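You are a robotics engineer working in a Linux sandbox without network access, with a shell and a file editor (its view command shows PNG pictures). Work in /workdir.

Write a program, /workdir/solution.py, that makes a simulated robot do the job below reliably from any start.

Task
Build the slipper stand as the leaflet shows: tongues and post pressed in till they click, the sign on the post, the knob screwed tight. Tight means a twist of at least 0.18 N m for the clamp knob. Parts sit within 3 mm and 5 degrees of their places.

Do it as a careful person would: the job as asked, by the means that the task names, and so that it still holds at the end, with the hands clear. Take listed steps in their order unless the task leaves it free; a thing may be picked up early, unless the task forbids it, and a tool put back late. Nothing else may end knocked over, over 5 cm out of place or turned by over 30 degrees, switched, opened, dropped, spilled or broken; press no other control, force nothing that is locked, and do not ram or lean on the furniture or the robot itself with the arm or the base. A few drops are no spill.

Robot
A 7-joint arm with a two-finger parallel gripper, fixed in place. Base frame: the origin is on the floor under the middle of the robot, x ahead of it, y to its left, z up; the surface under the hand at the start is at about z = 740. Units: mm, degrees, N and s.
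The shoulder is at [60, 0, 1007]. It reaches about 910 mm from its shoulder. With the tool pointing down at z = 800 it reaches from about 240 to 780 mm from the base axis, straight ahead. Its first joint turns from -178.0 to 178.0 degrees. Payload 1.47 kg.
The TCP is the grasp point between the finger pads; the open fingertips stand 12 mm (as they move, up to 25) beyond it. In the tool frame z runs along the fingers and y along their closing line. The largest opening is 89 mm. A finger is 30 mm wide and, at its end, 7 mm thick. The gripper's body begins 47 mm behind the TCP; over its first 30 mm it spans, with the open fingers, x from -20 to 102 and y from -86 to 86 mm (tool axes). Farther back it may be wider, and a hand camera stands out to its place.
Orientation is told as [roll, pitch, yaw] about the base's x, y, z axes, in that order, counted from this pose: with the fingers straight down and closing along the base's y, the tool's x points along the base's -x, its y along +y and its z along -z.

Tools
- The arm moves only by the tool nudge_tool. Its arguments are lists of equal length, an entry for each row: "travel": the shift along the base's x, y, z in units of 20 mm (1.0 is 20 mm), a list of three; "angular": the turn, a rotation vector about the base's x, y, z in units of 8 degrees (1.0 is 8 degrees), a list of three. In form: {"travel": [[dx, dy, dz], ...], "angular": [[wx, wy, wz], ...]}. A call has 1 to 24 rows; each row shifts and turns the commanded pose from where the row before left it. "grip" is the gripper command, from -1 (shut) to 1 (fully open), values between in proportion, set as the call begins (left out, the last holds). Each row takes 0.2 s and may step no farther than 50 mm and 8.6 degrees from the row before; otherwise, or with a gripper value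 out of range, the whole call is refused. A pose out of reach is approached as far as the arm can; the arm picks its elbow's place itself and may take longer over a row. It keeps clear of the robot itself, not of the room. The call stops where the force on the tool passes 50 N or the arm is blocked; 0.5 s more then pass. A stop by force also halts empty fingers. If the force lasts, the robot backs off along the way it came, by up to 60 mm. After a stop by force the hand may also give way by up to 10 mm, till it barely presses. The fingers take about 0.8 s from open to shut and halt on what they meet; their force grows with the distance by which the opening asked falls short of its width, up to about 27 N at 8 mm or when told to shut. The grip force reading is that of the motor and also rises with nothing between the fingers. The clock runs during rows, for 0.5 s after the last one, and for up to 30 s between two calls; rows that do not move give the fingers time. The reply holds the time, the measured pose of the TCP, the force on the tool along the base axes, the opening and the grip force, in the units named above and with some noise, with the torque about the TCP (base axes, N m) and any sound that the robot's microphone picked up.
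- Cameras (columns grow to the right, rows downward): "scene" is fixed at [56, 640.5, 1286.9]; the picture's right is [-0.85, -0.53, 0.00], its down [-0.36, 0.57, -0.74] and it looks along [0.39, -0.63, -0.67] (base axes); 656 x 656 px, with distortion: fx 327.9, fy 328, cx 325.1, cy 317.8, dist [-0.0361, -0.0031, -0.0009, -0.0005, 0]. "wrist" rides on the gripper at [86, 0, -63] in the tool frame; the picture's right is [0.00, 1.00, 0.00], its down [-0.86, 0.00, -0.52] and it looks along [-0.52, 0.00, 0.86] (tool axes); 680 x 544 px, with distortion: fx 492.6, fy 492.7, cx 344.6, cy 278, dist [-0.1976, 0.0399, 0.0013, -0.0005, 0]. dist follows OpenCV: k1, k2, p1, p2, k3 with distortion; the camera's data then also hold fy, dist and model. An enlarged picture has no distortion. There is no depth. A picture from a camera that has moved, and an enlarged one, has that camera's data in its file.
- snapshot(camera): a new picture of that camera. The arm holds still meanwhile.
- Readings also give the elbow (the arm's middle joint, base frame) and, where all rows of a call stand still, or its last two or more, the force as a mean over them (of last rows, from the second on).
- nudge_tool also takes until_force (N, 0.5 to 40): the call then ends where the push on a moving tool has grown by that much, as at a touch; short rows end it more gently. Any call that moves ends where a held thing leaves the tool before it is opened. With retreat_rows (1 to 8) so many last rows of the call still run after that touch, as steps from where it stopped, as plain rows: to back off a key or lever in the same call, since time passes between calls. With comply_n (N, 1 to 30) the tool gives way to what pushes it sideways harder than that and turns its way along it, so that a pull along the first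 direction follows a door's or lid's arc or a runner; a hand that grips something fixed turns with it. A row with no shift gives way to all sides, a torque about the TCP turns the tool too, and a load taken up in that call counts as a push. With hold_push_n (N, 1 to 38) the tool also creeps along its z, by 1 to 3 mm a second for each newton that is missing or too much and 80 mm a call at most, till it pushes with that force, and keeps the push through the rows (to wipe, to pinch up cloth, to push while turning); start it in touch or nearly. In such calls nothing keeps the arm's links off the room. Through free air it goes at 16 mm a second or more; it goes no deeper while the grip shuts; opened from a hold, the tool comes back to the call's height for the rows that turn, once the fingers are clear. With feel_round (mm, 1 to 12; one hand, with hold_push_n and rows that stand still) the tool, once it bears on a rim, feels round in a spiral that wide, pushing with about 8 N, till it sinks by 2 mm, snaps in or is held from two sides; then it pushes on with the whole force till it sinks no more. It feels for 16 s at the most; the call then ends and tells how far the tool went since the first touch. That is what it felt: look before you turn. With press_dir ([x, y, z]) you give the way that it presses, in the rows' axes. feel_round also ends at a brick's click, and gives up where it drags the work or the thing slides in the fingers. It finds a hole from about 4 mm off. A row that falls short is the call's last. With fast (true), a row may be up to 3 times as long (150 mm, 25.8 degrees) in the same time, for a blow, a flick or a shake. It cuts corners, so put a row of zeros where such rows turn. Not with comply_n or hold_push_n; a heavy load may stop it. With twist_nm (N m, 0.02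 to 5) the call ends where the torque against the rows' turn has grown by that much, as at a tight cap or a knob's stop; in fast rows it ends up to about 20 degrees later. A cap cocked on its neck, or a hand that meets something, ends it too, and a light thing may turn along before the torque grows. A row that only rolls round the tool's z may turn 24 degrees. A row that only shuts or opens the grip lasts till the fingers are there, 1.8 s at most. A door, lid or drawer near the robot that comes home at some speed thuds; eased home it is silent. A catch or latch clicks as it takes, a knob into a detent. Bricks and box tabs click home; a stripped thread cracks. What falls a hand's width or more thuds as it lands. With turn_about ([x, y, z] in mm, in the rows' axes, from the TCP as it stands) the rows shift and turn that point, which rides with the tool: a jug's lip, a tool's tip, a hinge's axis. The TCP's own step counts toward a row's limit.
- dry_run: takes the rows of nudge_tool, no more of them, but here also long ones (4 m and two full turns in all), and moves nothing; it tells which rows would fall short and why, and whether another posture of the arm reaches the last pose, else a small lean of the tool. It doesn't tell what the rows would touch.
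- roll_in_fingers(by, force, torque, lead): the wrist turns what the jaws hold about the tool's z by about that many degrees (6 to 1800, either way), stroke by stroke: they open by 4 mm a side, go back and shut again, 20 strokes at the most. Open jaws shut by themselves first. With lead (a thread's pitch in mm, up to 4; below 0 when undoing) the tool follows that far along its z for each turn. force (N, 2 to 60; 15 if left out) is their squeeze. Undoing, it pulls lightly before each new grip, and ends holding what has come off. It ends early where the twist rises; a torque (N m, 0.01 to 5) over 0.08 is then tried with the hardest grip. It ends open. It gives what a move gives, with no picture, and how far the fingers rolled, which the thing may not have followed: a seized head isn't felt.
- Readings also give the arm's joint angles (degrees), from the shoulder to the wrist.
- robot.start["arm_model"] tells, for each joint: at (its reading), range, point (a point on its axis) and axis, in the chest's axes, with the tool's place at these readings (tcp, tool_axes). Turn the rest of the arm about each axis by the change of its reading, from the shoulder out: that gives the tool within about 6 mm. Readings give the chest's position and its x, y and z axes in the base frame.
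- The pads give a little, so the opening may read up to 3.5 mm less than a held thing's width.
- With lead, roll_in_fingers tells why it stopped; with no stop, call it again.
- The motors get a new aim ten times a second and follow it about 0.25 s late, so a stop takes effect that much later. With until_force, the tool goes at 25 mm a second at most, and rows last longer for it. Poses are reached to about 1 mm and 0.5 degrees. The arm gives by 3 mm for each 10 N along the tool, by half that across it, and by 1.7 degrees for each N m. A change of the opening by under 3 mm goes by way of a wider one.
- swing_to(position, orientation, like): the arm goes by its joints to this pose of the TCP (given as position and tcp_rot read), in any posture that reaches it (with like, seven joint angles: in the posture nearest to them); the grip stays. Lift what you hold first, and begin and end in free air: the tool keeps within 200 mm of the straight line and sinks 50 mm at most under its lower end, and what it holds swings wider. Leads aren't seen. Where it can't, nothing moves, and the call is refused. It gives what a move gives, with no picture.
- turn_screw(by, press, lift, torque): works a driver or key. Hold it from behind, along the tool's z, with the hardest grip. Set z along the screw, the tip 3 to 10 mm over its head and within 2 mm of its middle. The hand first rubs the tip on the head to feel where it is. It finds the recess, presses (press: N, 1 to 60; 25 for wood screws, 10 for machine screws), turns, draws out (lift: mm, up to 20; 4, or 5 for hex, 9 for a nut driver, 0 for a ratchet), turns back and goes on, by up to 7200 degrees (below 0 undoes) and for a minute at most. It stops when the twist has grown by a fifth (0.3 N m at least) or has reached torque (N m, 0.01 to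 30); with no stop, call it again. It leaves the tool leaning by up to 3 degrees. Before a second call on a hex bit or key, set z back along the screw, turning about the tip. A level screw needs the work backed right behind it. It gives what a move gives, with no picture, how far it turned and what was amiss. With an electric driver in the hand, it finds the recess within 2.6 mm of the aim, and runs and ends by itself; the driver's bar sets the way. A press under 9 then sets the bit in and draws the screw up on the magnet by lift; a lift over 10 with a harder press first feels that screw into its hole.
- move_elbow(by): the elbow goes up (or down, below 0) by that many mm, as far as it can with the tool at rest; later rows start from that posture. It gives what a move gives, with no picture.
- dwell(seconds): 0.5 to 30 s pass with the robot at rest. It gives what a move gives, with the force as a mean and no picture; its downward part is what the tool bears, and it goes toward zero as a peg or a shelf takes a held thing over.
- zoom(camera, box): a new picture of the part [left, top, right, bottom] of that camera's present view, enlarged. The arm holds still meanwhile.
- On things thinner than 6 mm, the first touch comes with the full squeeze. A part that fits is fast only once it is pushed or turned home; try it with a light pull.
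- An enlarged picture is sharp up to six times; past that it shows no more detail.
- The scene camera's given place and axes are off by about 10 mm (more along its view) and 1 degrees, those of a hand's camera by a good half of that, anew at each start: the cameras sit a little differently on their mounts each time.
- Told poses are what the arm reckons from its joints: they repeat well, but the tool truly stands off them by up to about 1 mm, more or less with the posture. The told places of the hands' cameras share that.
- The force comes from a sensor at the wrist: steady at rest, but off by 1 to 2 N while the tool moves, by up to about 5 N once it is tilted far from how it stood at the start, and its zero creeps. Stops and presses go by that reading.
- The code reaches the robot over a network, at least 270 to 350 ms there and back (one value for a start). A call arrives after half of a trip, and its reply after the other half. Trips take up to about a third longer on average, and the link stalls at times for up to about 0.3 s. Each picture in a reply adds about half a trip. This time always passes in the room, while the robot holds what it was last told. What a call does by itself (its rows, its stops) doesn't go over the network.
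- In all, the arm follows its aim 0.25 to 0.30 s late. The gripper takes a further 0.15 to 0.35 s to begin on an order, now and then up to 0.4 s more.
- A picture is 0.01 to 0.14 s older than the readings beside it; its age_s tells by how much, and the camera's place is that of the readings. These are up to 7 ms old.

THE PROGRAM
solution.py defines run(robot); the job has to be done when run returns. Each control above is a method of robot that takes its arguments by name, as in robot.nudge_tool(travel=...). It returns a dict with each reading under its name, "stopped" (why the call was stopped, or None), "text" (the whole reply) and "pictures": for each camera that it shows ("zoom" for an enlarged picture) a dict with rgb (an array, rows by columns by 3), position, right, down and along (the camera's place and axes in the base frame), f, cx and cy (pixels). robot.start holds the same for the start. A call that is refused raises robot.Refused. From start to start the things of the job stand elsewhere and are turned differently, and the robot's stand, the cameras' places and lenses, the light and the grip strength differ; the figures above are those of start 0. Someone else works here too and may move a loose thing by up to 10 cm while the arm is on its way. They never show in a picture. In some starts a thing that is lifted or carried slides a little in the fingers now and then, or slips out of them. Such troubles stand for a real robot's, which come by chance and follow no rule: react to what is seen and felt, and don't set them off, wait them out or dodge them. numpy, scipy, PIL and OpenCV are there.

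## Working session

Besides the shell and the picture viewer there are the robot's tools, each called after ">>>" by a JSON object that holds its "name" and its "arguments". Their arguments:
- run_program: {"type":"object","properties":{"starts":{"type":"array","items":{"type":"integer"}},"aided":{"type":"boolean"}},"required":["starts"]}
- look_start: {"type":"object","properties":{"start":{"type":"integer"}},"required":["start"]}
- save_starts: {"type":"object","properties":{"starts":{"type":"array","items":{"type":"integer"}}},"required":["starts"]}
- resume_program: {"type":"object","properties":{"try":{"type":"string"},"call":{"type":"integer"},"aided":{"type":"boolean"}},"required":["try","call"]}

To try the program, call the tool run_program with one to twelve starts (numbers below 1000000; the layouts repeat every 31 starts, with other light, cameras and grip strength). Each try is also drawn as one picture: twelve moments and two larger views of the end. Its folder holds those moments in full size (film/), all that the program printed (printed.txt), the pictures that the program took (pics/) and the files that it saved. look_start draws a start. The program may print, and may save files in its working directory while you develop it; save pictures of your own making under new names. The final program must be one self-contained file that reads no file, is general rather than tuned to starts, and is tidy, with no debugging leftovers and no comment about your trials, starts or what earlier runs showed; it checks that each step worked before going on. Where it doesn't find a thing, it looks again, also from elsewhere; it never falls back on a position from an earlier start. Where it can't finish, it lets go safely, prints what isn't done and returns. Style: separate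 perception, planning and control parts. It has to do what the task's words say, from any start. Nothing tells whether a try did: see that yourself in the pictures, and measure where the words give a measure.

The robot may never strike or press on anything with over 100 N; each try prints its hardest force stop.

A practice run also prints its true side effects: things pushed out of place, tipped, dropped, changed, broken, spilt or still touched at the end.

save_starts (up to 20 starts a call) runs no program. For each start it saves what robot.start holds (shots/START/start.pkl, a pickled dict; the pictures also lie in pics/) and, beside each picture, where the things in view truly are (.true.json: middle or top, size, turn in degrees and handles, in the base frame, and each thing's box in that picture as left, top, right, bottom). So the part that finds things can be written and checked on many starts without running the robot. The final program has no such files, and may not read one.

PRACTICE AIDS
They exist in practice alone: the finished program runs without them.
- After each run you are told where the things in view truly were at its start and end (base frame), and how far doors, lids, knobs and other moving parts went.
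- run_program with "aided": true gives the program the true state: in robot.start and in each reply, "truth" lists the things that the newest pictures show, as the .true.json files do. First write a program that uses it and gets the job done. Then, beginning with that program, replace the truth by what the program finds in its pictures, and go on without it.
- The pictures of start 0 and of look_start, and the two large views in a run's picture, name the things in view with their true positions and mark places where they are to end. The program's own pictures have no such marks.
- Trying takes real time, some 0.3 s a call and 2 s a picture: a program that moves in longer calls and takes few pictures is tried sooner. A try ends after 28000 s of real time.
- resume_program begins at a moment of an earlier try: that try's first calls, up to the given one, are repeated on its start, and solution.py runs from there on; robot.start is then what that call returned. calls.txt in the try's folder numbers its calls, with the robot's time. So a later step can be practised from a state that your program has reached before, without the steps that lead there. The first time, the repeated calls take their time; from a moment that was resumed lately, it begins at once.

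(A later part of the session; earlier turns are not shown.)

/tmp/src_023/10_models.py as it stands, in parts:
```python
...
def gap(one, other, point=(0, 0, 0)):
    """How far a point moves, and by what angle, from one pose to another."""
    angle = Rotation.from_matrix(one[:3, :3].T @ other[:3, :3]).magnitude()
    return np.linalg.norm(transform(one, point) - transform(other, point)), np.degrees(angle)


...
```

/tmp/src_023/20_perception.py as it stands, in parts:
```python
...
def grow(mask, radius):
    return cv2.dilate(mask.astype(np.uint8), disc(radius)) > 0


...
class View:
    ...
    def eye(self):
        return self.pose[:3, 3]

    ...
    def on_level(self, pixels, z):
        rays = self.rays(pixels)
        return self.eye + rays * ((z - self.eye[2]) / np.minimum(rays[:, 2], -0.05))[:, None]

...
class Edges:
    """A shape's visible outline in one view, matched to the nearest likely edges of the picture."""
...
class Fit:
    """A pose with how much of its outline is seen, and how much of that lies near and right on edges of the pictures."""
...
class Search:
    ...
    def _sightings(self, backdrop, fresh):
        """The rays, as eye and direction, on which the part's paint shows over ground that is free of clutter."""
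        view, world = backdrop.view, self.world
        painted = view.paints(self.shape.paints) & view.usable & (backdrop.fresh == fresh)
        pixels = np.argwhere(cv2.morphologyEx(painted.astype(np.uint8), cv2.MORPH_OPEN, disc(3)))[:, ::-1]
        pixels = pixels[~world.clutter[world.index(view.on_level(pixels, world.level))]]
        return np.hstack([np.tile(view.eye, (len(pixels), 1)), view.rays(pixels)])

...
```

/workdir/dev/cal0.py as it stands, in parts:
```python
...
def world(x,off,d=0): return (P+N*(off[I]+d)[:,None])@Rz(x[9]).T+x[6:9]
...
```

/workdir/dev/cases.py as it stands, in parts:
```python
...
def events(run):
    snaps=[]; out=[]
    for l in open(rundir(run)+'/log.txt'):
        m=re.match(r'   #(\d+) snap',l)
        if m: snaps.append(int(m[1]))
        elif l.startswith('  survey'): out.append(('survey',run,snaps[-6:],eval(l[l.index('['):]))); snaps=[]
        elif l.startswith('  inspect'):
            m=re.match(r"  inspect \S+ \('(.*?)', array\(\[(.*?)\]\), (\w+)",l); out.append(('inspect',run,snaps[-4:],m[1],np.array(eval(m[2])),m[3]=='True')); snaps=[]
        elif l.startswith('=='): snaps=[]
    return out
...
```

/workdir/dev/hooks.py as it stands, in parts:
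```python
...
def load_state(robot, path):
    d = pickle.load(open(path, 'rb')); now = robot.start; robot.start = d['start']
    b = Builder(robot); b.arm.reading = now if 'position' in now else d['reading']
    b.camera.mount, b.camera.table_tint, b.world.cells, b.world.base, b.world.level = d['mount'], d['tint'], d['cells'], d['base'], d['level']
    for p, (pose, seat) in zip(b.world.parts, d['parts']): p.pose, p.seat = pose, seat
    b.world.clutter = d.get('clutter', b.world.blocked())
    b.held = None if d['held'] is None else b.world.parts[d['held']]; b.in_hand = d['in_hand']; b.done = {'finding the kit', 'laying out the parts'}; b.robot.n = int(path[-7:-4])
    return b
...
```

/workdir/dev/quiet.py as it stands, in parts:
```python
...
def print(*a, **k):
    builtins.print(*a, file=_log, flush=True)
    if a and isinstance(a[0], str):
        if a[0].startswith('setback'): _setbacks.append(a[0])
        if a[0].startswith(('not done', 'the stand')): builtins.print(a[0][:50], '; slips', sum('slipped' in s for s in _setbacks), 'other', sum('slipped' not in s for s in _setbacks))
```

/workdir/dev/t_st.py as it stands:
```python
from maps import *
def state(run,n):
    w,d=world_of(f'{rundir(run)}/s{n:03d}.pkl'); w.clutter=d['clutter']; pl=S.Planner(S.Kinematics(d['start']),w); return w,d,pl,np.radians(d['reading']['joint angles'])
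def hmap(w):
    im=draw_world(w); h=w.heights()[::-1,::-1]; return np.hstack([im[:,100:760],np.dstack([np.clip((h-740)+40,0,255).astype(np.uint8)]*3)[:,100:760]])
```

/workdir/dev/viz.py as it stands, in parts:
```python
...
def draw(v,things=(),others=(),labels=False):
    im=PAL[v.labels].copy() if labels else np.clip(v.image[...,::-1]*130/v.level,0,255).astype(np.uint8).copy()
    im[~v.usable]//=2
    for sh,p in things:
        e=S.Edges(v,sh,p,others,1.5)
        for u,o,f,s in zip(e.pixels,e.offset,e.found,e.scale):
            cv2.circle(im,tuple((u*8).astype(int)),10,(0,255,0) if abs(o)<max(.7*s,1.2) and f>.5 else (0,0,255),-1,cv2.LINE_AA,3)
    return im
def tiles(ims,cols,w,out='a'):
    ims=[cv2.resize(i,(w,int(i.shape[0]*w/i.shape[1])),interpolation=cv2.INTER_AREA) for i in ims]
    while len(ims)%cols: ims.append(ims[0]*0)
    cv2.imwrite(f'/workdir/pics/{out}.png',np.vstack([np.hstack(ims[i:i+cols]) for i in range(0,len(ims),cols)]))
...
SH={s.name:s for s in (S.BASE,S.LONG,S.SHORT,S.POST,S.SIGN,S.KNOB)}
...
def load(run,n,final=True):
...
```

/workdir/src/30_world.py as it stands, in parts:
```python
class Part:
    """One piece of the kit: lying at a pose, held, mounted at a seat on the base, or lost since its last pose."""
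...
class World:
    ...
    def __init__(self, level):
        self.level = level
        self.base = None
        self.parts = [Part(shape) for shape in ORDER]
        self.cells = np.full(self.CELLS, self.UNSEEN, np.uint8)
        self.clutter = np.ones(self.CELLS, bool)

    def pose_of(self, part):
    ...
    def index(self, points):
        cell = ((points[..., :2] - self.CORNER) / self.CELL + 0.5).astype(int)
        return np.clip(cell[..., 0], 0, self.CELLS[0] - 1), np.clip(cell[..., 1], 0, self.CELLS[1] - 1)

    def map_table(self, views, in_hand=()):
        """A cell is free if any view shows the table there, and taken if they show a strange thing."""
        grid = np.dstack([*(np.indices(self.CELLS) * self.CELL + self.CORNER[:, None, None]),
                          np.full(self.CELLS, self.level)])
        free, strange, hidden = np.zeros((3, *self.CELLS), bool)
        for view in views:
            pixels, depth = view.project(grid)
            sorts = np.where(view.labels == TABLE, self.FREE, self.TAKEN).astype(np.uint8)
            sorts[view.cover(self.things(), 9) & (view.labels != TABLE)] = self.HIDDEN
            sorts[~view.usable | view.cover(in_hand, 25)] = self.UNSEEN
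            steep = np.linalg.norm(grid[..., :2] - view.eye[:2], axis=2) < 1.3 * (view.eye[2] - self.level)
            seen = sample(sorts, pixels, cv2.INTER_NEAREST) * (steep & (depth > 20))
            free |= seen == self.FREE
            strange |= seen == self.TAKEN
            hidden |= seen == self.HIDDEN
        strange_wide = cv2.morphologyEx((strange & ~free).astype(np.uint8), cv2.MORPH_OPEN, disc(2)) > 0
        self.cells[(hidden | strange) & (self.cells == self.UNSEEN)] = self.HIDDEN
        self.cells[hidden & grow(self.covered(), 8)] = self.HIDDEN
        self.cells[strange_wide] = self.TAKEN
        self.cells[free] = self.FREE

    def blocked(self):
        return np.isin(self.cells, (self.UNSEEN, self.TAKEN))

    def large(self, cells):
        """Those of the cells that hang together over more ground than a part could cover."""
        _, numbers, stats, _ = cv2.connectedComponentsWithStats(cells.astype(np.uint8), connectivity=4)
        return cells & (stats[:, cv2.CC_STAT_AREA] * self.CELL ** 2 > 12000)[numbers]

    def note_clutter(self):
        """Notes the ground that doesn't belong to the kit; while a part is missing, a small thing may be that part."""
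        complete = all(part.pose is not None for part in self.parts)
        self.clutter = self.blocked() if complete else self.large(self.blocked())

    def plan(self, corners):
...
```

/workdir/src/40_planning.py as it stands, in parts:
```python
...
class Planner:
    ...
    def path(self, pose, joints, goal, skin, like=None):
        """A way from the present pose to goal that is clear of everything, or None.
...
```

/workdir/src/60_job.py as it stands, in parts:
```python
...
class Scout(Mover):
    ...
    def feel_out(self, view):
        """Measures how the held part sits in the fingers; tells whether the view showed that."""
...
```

View /tmp/h.png

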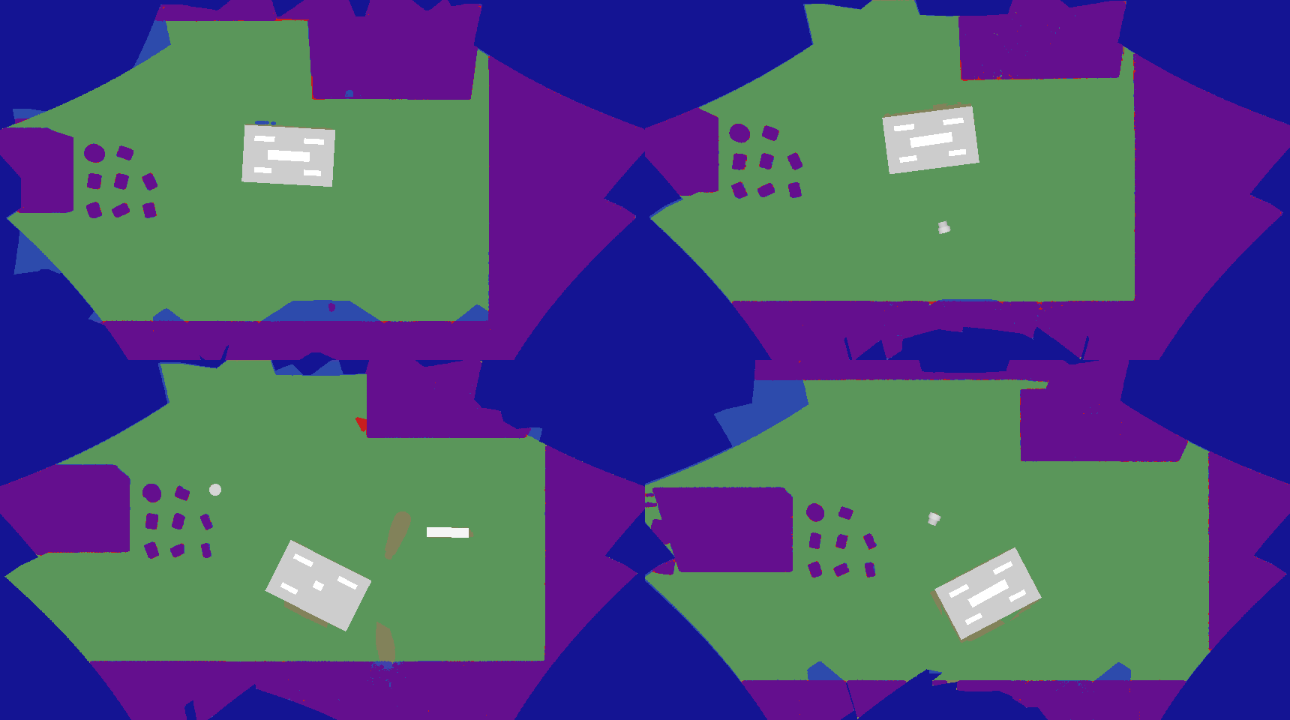

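```bash
cd /workdir; grep -n clutter src/*; python3 - <<'E'
p='src/30_world.py'; s=open(p).read()
s=s.replace('''        self.clutter = np.ones(self.CELLS, bool)
''','''        self.clutter, self.oddments = np.ones((2, *self.CELLS), bool)
''')
s=s.replace('''        self.cells[free] = self.FREE
''','''        self.cells[free] = self.FREE
        self.clutter &= grow(self.large(self.blocked()), 10) | self.oddments
''')
s=s.replace('''        complete = all(part.pose is not None for part in self.parts)
        self.clutter = self.blocked() if complete else self.large(self.blocked())
''','''        large = self.large(self.blocked())
        self.oddments = self.blocked() & ~large & all(part.pose is not None for part in self.parts)
        self.clutter = large | self.oddments
''')
open(p,'w').write(s)
p='src/20_perception.py'; s=open(p).read()
s=s.replace("pixels = pixels[~world.clutter[world.index(view.on_level(pixels, world.level))]]","pixels = pixels[~grow(world.clutter, 3)[world.index(view.on_level(pixels, world.level))]]")
open(p,'w').write(s)
p='dev/hooks.py'; s=open(p).read()
s=s.replace("    b.world.clutter = d.get('clutter', b.world.blocked())\n","    b.world.clutter = d.get('clutter', b.world.blocked()); b.world.oddments = b.world.clutter & ~b.world.large(b.world.clutter)\n")
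open(p,'w').write(s)
p='dev/t_st.py'; s=open(p).read()
s=s.replace("w.clutter=d['clutter'];","w.clutter=d['clutter']; w.oddments=w.clutter&~w.large(w.clutter);")
open(p,'w').write(s)
E
./build.sh; cat dev/t_surv.py; dev/log.sh 27_1026 58 76 230
```

```text
src/20_perception.py:464:        """The rays, as eye and direction, on which the part's paint shows over ground that is free of clutter."""
src/20_perception.py:468:        pixels = pixels[~world.clutter[world.index(view.on_level(pixels, world.level))]]
src/20_perception.py:495:        clearance, astray = self._clearance(bodies), self.world.clutter[self.world.index(bodies)].mean(1)
src/30_world.py:23:        self.clutter = np.ones(self.CELLS, bool)
src/30_world.py:99:    def note_clutter(self):
src/30_world.py:102:        self.clutter = self.blocked() if complete else self.large(self.blocked())
src/30_world.py:134:        Small strange things count as low. Large clutter and unseen ground count as rising steeply away
src/30_world.py:138:        large, rows = self.large(blocked & self.clutter), np.arange(self.CELLS[0])[:, None]
src/60_job.py:137:        world.note_clutter()
from t_insp import *
def cases():
    out=[]; seen=set()
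    for r in sorted({c['run'] for c in C}):
        for e in events(r):
            if e[0]=='survey' and len(e[2])==6:
                for name in set(e[3]):
                    class V: pass
                    vs=[]
                    for n in e[2]: v=V(); v.d=pickle.load(open(f'{rundir(r)}/v{n:03d}.pkl','rb')); vs.append(v)
                    w=world_at(r,e[2][-1]); T=[t for t in true_loose(vs,w,name) if t['centre'][2]>700]
                    key=(r,name,T and tuple(T[0]['centre']))
                    if T and key not in seen and any(p.shape.name==name and w.pose_of(p) is None for p in w.parts) and not vs[0].d['held']: seen.add(key); out.append((r,e[2],name,T))
    return out
def one(c):
    r,snaps,name,T=c; t0=time.time(); V=[load(r,k) for k in snaps]; w=world_at(r,snaps[-1]); sh=SH[name]
    part=next(p for p in w.parts if p.shape is sh and w.pose_of(p) is None)
    P=Fake(w).likely_places(part,V); d=[min(np.linalg.norm(p[:2]-t['centre'][:2]) for t in T) for p in P]
    return (next((i for i,x in enumerate(d) if x<70),9),r,snaps[-1],name,T[0]['centre'],T[0]['tilt'],[p.round().tolist() for p in P],round(time.time()-t0))
if __name__=='__main__':
    from multiprocessing import Pool
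    cs=cases()
    with Pool(2) as P: R=P.map(one,cs,1)
    for r in R:
        if r[0]: print(r)
    import collections; print(len(R),collections.Counter((r[3],r[0]) for r in R))
 #58 n8 {uf: 12} [603.1, -131.0, 798.3] [0.2, 47.8, 64.5] mf: [0.98, -0.31, -0.95] w: 52.0 q: [6.3, 46.9, -5.5, 84.0, -38.1, 78.3, 135.2] 
== plug at call 58
 #59 swing0 [603.6, -131.1, 832.8] [0.2, 47.8, 64.5] force: [1.2, -0.4, -0.6] w: 52.0 q: [6.7, 43.5, -5.8, 84.1, -37.7, 81.0, 133.0] 
 #60 swing0 [603.3, -130.6, 888.6] [0.2, 47.8, 64.5] force: [0.8, -0.7, -1.1] w: 52.0 q: [7.5, 38.8, -6.5, 82.8, -37.2, 85.7, 129.4] 
 #61 swing0 [603.0, -131.1, 958.2] [0.2, 47.8, 64.5] force: [1.5, -0.3, -0.9] w: 52.0 q: [8.5, 34.7, -7.3, 78.5, -37.1, 92.5, 124.2] 
 #62 swing0 [603.1, -131.2, 1038.6] [0.1, 47.8, 64.5] force: [1.0, -0.7, -0.8] w: 52.0 q: [9.7, 32.8, -8.6, 69.4, -37.5, 101.2, 117.4] 
 #63 swing0 [725.5, 177.5, 973.9] [-10.6, -17.7, 83.4] force: [0.2, -0.8, -0.7] w: 52.0 q: [7.7, 32.1, 5.0, 77.4, 12.8, 55.4, 103.9] 
 #64 swing0 [795.6, 241.4, 1050.7] [-21.4, -59.9, 59.7] force: [0.2, -2.1, -0.4] w: 52.0 q: [6.9, 31.6, 16.3, 85.2, 64.0, 9.5, 90.0] 
 REFUSED swing_to {position: [668.15, 154.59, 930.45], orientation: [0.00, -42.00, -3.26], like: [6.23, 31.08, 27.72, 93.13, 115.05, -36.52, 76.36]} it found no way there; nothing moved
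 #65 n10 [668.6, 154.9, 929.9] [0.2, -41.8, -3.5] mf: [-0.47, -1.6, -0.29] w: 52.0 q: [5.0, 31.6, 29.4, 92.8, 114.4, -37.2, 76.5] 
 fit feel_out long tongue d [ -0.76 -10.16 4.5 -1.99 0.17 0.32] seen 0.58 agree 0.78
 fit check_base base d [ 0.36 -0.88 -0.14 -0. -0. -0.02] seen 0.11 agree 0.98
 #67 n5 {uf: 8} [672.7, 153.0, 896.7] [0.0, -44.0, -3.3] mf: [-1.3, -1.83, -0.47] w: 52.0 q: [11.7, 31.7, 21.0, 100.4, 101.9, -31.3, 93.3] 
 fit feel_out long tongue d [-0.4 -4.91 0.3 -2.26 -0.01 0.2 ] seen 0.59 agree 0.75
 fit feel_out long tongue d [-0.4 -4.92 0.29 -2.28 -0.01 0.16] seen 0.59 agree 0.75
 fit feel_out long tongue d [-0.25 15.14 -0.15 7.2 -0.11 0.33] seen 0.60 agree 0.79
 fit feel_out long tongue d [ -0.54 -23.91 1.32 -11.76 0.08 0.17] seen 0.58 agree 0.75
 fit feel_out long tongue d [-0.23 33.5 5.41 16.58 -0.13 0.29] seen 0.60 agree 0.77
 fit feel_out long tongue d [ -0.73 -42.43 5.24 -21.13 0.2 0.13] seen 0.58 agree 0.77
 fit check_base base d [-0.07 -0.18 -0.21 -0. -0. 0. ] seen 0.10 agree 1.00
 #69 n4 {uf: 8} [673.7, 153.6, 895.9] [-0.4, -46.5, -3.7] mf: [-1.63, -1.46, 1.92] w: 52.0 q: [15.5, 30.7, 17.0, 104.8, 92.6, -30.6, 105.3] 
 fit feel_out long tongue d [ 0.1 -6.33 -0.24 -2.89 -0.02 -0.04] seen 0.46 agree 0.77
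 fit check_base base d [ 0.23 -0.31 -0.09 -0. -0. 0.04] seen 0.08 agree 1.00
 #71 n4 {uf: 8} [672.8, 153.0, 894.3] [-0.2, -48.9, -3.5] mf: [-1.57, -0.57, 0.32] w: 52.0 q: [16.9, 29.7, 15.2, 110.4, 80.4, -30.7, 118.8] 
 fit feel_out long tongue d [-0.1 -3.83 0.02 -2.09 0.04 0.01] seen 0.44 agree 0.80
 fit check_base base d [ 0.14 0.04 -0. 0. 0. -0.02] seen 0.07 agree 1.00
 #73 n4 {uf: 8} [672.3, 153.0, 894.2] [-0.1, -51.4, -3.9] mf: [-1.44, -1.96, -0.61] w: 52.0 q: [16.1, 29.9, 16.1, 114.1, 70.9, -33.4, 128.7] 
 fit feel_out long tongue d [-0.3 -4.92 -0.08 -2.51 0.12 0.03] seen 0.42 agree 0.85
 fit check_base base d [-0.12 -0.01 0. 0. 0. -0.02] seen 0.07 agree 1.00
setback while mounting the long tongue: the long tongue does not come over its place
== recover at call 74
 #75 n8 {uf: 15} [671.8, 152.9, 954.1] [-0.4, -51.4, -3.8] mf: [0.04, -2.0, -0.36] w: 52.0 q: [16.6, 24.6, 16.4, 106.4, 92.8, -31.9, 105.0] 
 REFUSED swing_to {position: [596.12, 349.68, 1147.99], orientation: [-59.67, -10.97, 124.91], like: [28.20, -0.11, 7.86, 115.23, 44.03, 6.51, 56.25]} it found no way there; nothing moved
 #76 n17 [595.9, 349.4, 1148.2] [-59.3, -10.7, 124.8] mf: [-0.25, -1.53, -0.5] w: 52.0 q: [27.4, -0.2, 8.5, 115.4, 42.0, 6.8, 58.0] 
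```

```bash
cd /workdir/dev; cat viz.py; cat v.py
```

```text
import numpy as np, cv2, pickle, json, sys
sys.path.insert(0,'/workdir')
import solution as S
np.set_printoptions(suppress=True,precision=2,linewidth=200)
PAL=np.array([[60,110,60],[230,230,230],[60,150,210],[200,120,255],[230,120,30],[20,20,220],[0,255,255],[120,120,120],[0,0,0]],np.uint8)
def tool_of(o): return S.make_pose(S.Rotation.from_euler('xyz',o['tcp_rot'],degrees=True).as_matrix()@np.diag([-1.,1,-1]),o['position'])
def draw(v,things=(),others=(),labels=False):
    im=PAL[v.labels].copy() if labels else np.clip(v.image[...,::-1]*130/v.level,0,255).astype(np.uint8).copy()
    im[~v.usable]//=2
    for sh,p in things:
        e=S.Edges(v,sh,p,others,1.5)
        for u,o,f,s in zip(e.pixels,e.offset,e.found,e.scale):
            cv2.circle(im,tuple((u*8).astype(int)),10,(0,255,0) if abs(o)<max(.7*s,1.2) and f>.5 else (0,0,255),-1,cv2.LINE_AA,3)
    return im
def tiles(ims,cols,w,out='a'):
    ims=[cv2.resize(i,(w,int(i.shape[0]*w/i.shape[1])),interpolation=cv2.INTER_AREA) for i in ims]
    while len(ims)%cols: ims.append(ims[0]*0)
    cv2.imwrite(f'/workdir/pics/{out}.png',np.vstack([np.hstack(ims[i:i+cols]) for i in range(0,len(ims),cols)]))
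NAMES={'base':'stand base','long tongue':'long tongue','short tongue':'short tongue','post':'stand post','sign':'sign','knob':'knob'}
SH={s.name:s for s in (S.BASE,S.LONG,S.SHORT,S.POST,S.SIGN,S.KNOB)}
import glob
def rundir(n):
    a,b=str(n).split('_'); return f'/workdir/runs/{int(a):03d}_start{b}'
def load(run,n,final=True):
    d=pickle.load(open(f'{rundir(run)}/v{n:03d}.pkl','rb')); cam=S.Camera(); cam.mount=d['mount']; cam.table_tint=d['tint']
    if d['tint'] is None:
        for f in sorted(glob.glob(f'{rundir(run)}/v*.pkl')):
            e=pickle.load(open(f,'rb'))
            if e['tint'] is not None: cam.table_tint=e['tint']; break
        else: cam.learn_colours([d['pic']])
    v=S.View(cam,d['pic'],tool_of(dict(tcp_rot=d['rot'],position=d['pos'])),d['w']); v.d=d
    v.things=[(SH[n],p) for n,p in d['things']]; v.load=[(SH[d['held']],v.tool@d['in_hand'])] if d['held'] else []
    return v
def show(v,labels=False):
    im=draw(v,labels=labels); al=v.things+v.load
    for t in al:
        e=S.Edges(v,t[0],t[1],[o for o in al if o is not t],1.5)
        for u,o,f,s in zip(e.pixels,e.offset,e.found,e.scale):
            cv2.circle(im,tuple((u*8).astype(int)),10,(0,255,0) if abs(o)<max(.7*s,1.2) and f>.5 else (0,0,255),-1,cv2.LINE_AA,3)
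    return im
# usage: v.py run cols width n[l] ...   (l = labels)
from viz import *
run,cols,w=sys.argv[1],int(sys.argv[2]),int(sys.argv[3]); ims=[]
for a in sys.argv[4:]:
    v=load(run,int(a.rstrip('lr'))); im=draw(v) if a.endswith('r') else show(v,a.endswith('l')); cv2.putText(im,a,(5,25),0,.9,(0,255,255),2); ims.append(im)
tiles(ims,cols,w)
```

```bash
cd /workdir/dev; python3 v.py 27_1026 3 600 66 68 70 72 74 74r
```

```text
(no output)
```

View /workdir/pics/a.png

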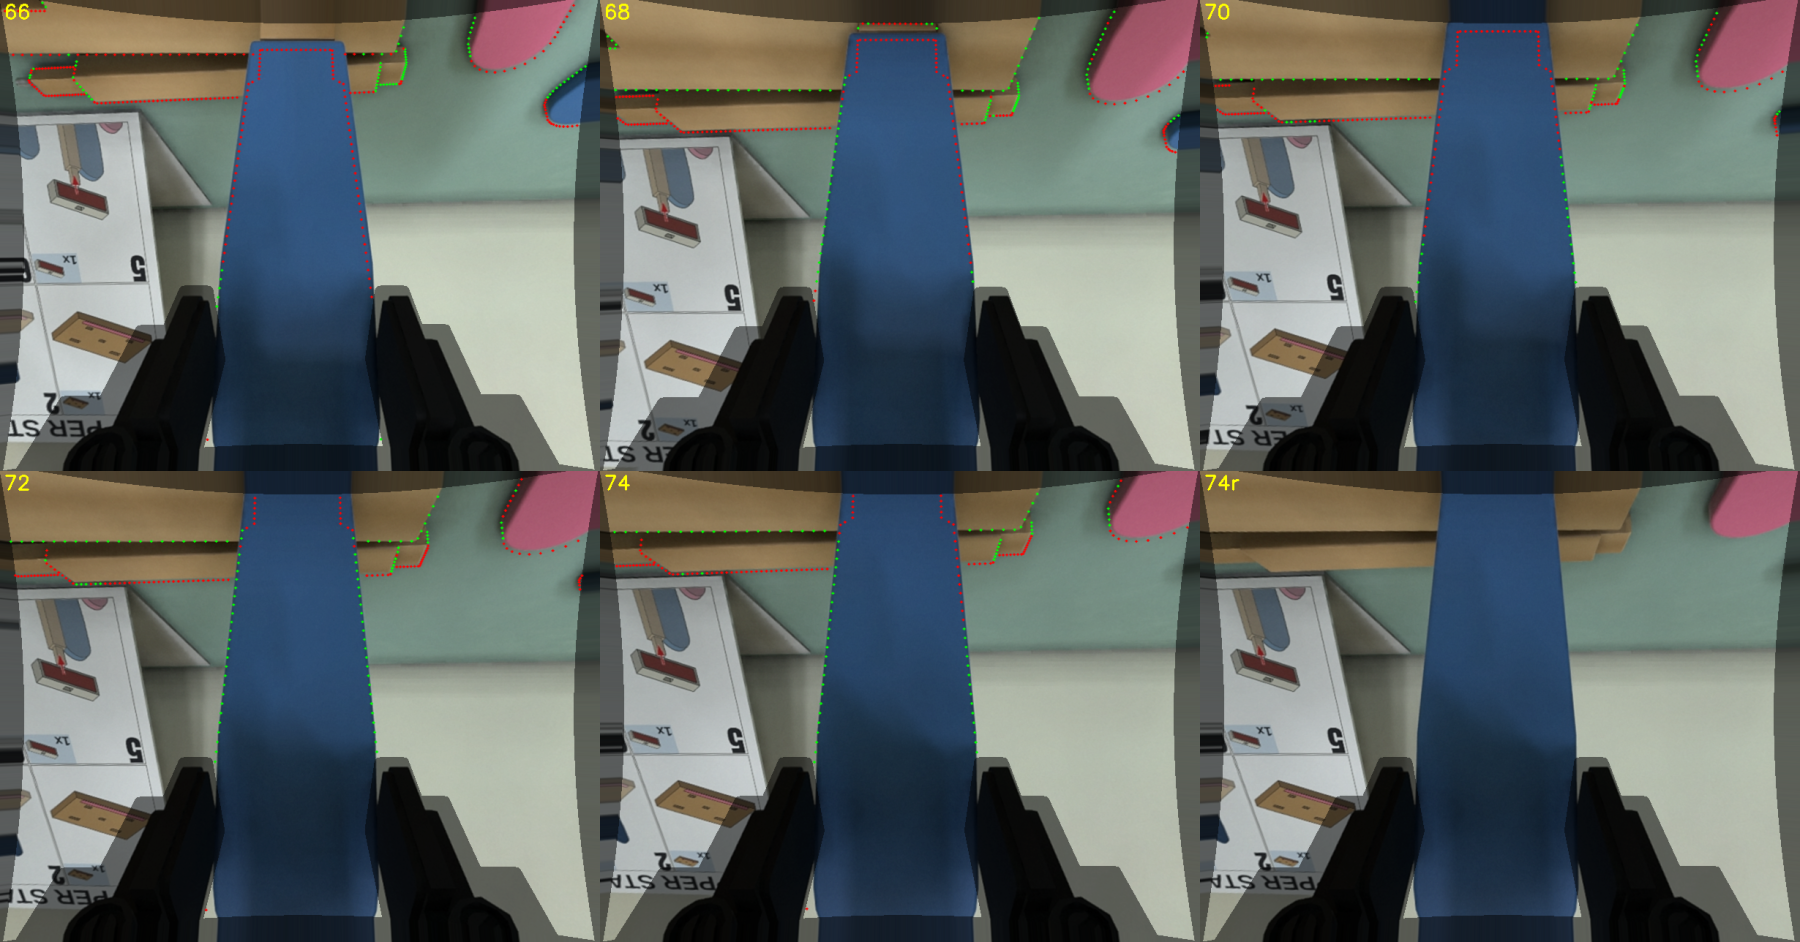

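```bash
cd /workdir; sed -n 305,345p src/20_perception.py; cat runs/02*/log.txt | grep 'fit feel_out' | awk '{n=$3; a=$NF; s=$(NF-2); b=int(a*20)/20; c[n" "b]++} END{for(k in c) print k,c[k]}' | sort | awk '{printf "%s %s:%s  ", $1,$2,$3} END{print ""}' | fold -w 200
```

```text
                continue
            edges = Edges(view, BASE, rough.pose, (), 1.2)
            drift = transform(pose @ inverse(rough.pose), edges.points) - edges.points
            on_arm = -edges.jacobian(view.eye) @ np.kron(np.eye(2), view.pose[:3, :3])
            jacobian = np.column_stack([on_arm, edges.jacobian(about), on_arm, edges.offset - (edges.gradient() * drift).sum(1)])
            normal = jacobian.T * edges.weights(1.2) @ jacobian
            normal = normal[6:, 6:] - normal[6:, :6] @ np.linalg.solve(normal[:6, :6] + stiffness(ARM_ERROR, np.eye(3)), normal[:6, 6:])
            system, target, good = system + normal[:12, :12], target + normal[:12, 12], good + 1
        step += np.linalg.solve(system, target)
        camera.mount = twist(step[6:])
    for view in views:
        view.mask_fingers()
    return twist(step[:6], about) @ base, good


def overlap(backdrop, shape, pose):
    """How well a shape matches the patch of its paint that it lies on (1 is perfect), and how much of it shows."""
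    view = backdrop.view
    depths = view.depths(shape, pose)
    body = np.isfinite(depths)
    showing = body & view.usable & ~grow(body & (backdrop.depths < depths - 2), 2)
    painted = np.zeros_like(body)
    for solid in shape.solids:
        painted |= view.mask([transform(pose, solid.corners)]) & view.paints(solid.paints or PAINTS[1:])
    painted &= ~view.paints(shape.inks)
    for mark in shape.marks:
        if mark.normal @ (transform(inverse(pose), view.eye) - mark.corners[0]) > 0:
            painted |= grow(view.mask([transform(pose, mark.corners)]), 2) & (view.labels != TABLE)
    scale = view.focal / np.linalg.norm(transform(pose, shape.middle) - view.eye)
    rim = (cv2.distanceTransform((~body).astype(np.uint8), cv2.DIST_L2, 3) < 6 * scale) & ~body
    spill = rim & backdrop.fresh & view.paints(shape.paints)
    in_frame = np.mean(np.abs(view.project(transform(pose, shape.skin))[0] / view.centre - 1).max(1) < 1)
    return (painted & showing).sum() / max(1, (showing | spill).sum()), in_frame * showing.sum() / max(1, body.sum())


def paint_match(backdrops, shape, pose, least=0.3):
    """The overlap in several views, each weighted by the share of the shape that it shows; None if those add up to too little."""
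    matches, shares = np.transpose([overlap(backdrop, shape, pose) for backdrop in backdrops])
    return np.average(matches, weights=shares ** 2) if shares.sum() > least else None


knob 0.25:1  knob 0.3:1  knob 0.35:2  knob 0.4:3  knob 0.45:4  knob 0.5:3  knob 0.55:3  knob 0.6:7  knob 0.65:4  knob 0.7:5  knob 0.75:7  knob 0.8:8  knob 0.85:18  knob 0.9:24  knob 0.95:100  knob 1:6
4  long 0.25:1  long 0.3:2  long 0.35:3  long 0.4:4  long 0.45:1  long 0.5:1  long 0.55:1  long 0.6:1  long 0.65:1  long 0.7:1  long 0.75:12  long 0.8:11  long 0.85:8  long 0.9:22  long 0.95:113  long
 1:47  post 0.55:1  post 0.6:4  post 0.65:1  post 0.75:3  post 0.8:1  post 0.85:7  post 0.9:26  post 0.95:38  post 1:13  short 0:1  short 0.05:2  short 0.1:2  short 0.15:1  short 0.2:5  short 0.25:3  
short 0.3:9  short 0.35:6  short 0.4:6  short 0.45:6  short 0.5:4  short 0.55:4  short 0.6:4  short 0.65:12  short 0.7:6  short 0.75:9  short 0.8:8  short 0.85:16  short 0.9:47  short 0.95:87  short 1
:51  sign 0.8:7  sign 0.85:30  sign 0.9:36  sign 0.95:5  sign 1:1  
```

```bash
cd /workdir/dev; cat > t_feel.py <<'E'
from viz import *
import re,os,scipy.linalg as L
def cases():
    out=[]
    for d in sorted(glob.glob('/workdir/runs/02[0-9]_start*')):
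        f=d+'/log.txt'
        if not os.path.exists(f): continue
        ls=open(f).read().split('\n'); r=d.split('/')[-1].replace('_start','_')
        for a,b in zip(ls,ls[1:]):
            m=re.match(r'   #(\d+) snap',a)
            if m and 'fit feel_out' in b and os.path.exists(f'{d}/v{int(m[1]):03d}.pkl'): out.append((r,int(m[1]),b.split()[2]))
    return out
class F(S.Scout):
    def __init__(s,v): s.held=S.Part(SH[v.d['held']]); s.in_hand=v.d['in_hand'].copy()
def weakest(v,sh,pose):
    e=S.Edges(v,sh,pose,(),1.5)
    if not len(e.points): return 0
    a=(np.abs(e.offset)<np.maximum(.7*e.scale,1.2))*e.found
    return L.eigh((e.normal.T*a)@e.normal,e.normal.T@e.normal+2*np.eye(2))[0][0]
def one(c):
    v=load(c[0],c[1]); f=F(v); ok=f.feel_out(v); sh=f.held.shape; pose=v.tool@f.in_hand
    fit=S.Fit(pose,[S.Edges(v,sh,pose,(),1.5)])
    return c,ok,f.in_hand,S.gap(f.in_hand,v.d['in_hand']),fit.agreement,weakest(v,sh,pose)
if __name__=='__main__':
    from multiprocessing import Pool
    cs=cases()
    with Pool(2) as P: R=P.map(one,cs,4)
    pickle.dump(R,open(sys.argv[1],'wb'))
    for n in ('long','short','post','sign','knob'):
        rs=[r for r in R if r[0][2]==n]; print(n,len(rs),sum(not r[1] for r in rs),np.histogram([r[5] for r in rs],np.arange(0,1.01,.1))[0])
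E
time OMP_NUM_THREADS=1 python3 t_feel.py /tmp/feel0.pkl; python3 - <<'E'
import pickle,numpy as np
R=pickle.load(open('/tmp/feel0.pkl','rb'))
for r in sorted(R,key=lambda r:r[5])[:45]: print(r[0],r[1],np.round(r[3],1),round(r[4],2),round(r[5],2))
E
```

```text
long 209 0 [  0   6   4   5   2   1  11  14 111  55]
short 223 2 [  3   1   2   1   4  10  14  27 156   5]
post 89 0 [11  9  1  1  2  0  1 10 54  0]
sign 79 0 [ 1  0  0  1  0  0  1 24 49  3]
knob 223 1 [  1   0   0   7   4  10  13  72 116   0]
('027_1026', 379, 'short') False [0. 0.] 0.0 0.0
('027_1029', 641, 'sign') True [1.  0.1] 0.93 0.0
('021_162', 515, 'post') True [14.7  6.8] 0.94 0.0
('021_162', 522, 'post') True [16.1  7.4] 1.0 0.0
('021_162', 501, 'post') True [3.7 2.4] 0.62 0.0
('021_162', 508, 'post') True [10.   4.5] 0.78 0.0
('021_162', 529, 'post') True [16.   7.4] 0.98 0.01
('021_167', 521, 'post') True [0.6 0.2] 1.0 0.01
('020_133', 213, 'short') False [0. 0.] 0.05 0.02
('027_1029', 802, 'knob') False [0. 0.] 0.17 0.03
('021_165', 202, 'post') True [0.4 0.3] 1.0 0.07
('021_167', 552, 'post') True [0.7 0.5] 1.0 0.07
('021_165', 175, 'post') True [1.9 0.8] 0.93 0.07
('021_167', 580, 'post') True [0.3 0.2] 1.0 0.07
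('021_167', 608, 'post') True [0.2 0.3] 1.0 0.07
('021_168', 742, 'short') True [6.6 2.2] 0.75 0.08
('027_1026', 74, 'long') True [4.9 2.5] 0.85 0.11
('027_1026', 72, 'long') True [3.8 2.1] 0.8 0.13
('021_156', 482, 'post') True [1.3 0.2] 1.0 0.13
('021_168', 360, 'post') True [7.3 2.1] 0.98 0.13
('023_194', 210, 'post') True [0.7 0.4] 1.0 0.13
('027_1026', 96, 'long') True [9.  3.6] 0.78 0.13
('027_1026', 70, 'long') True [6.3 2.9] 0.77 0.14
('023_199', 137, 'post') True [1.5 1.3] 0.98 0.15
('023_190', 140, 'post') True [2.5 2.3] 0.9 0.15
('023_209', 155, 'post') True [0.4 0.5] 1.0 0.15
('021_162', 582, 'post') True [1.5 0. ] 1.0 0.15
('021_168', 871, 'short') True [15.3  5.6] 0.47 0.15
('027_1026', 219, 'post') True [1.  0.9] 1.0 0.15
('023_209', 127, 'long') True [1.9 0.5] 0.82 0.17
('021_162', 634, 'post') True [6.1 4.4] 0.86 0.18
('020_128', 140, 'long') True [3.1 1.5] 0.76 0.18
('023_186', 300, 'short') True [2.8 0.9] 0.81 0.22
('021_155', 1342, 'short') True [7.3 3.6] 0.76 0.24
('021_160', 370, 'long') True [0.7 0.3] 0.8 0.26
('021_156', 501, 'post') True [0.3 0.6] 0.76 0.27
('021_160', 358, 'long') True [0.9 0.4] 0.77 0.27
('021_155', 100, 'long') True [3.4 1.2] 0.84 0.28
('021_162', 420, 'long') True [2.4 1.7] 1.0 0.29
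('023_194', 104, 'long') True [3.6 0.3] 0.82 0.3
('027_1029', 822, 'knob') True [1.3 0. ] 0.6 0.31
('021_160', 356, 'long') True [10.2  2.7] 0.8 0.32
('021_160', 364, 'long') True [0.8 0.3] 0.79 0.33
('027_1032', 674, 'knob') True [0.7 1. ] 0.83 0.33
('021_156', 463, 'long') True [1.9 0.4] 0.82 0.34
real	1m28.091s
user	2m13.542s
sys	0m27.305s
```

```bash
cd /workdir/dev; cat > t_feel2.py <<'E'
from t_feel import *
def pic(r):
    v=load(r[0][0],r[0][1]); im=draw(v,[(SH[v.d['held']],v.tool@r[2])]); cv2.putText(im,f'{r[0][0]} {r[0][1]} {r[4]:.2f} {r[5]:.2f}',(5,40),0,1.3,(0,255,255),3); return im[:,130:690]
if __name__=='__main__':
    R=pickle.load(open(sys.argv[1],'rb'))
    rs=[r for r in sorted(R,key=lambda r:r[5]) if r[0][2] in ('long','short') and r[1] and r[5]<.55]
    tiles([pic(r) for r in rs[:24]],8,240)
E
python3 t_feel2.py /tmp/feel0.pkl
```

```text
(no output)
```

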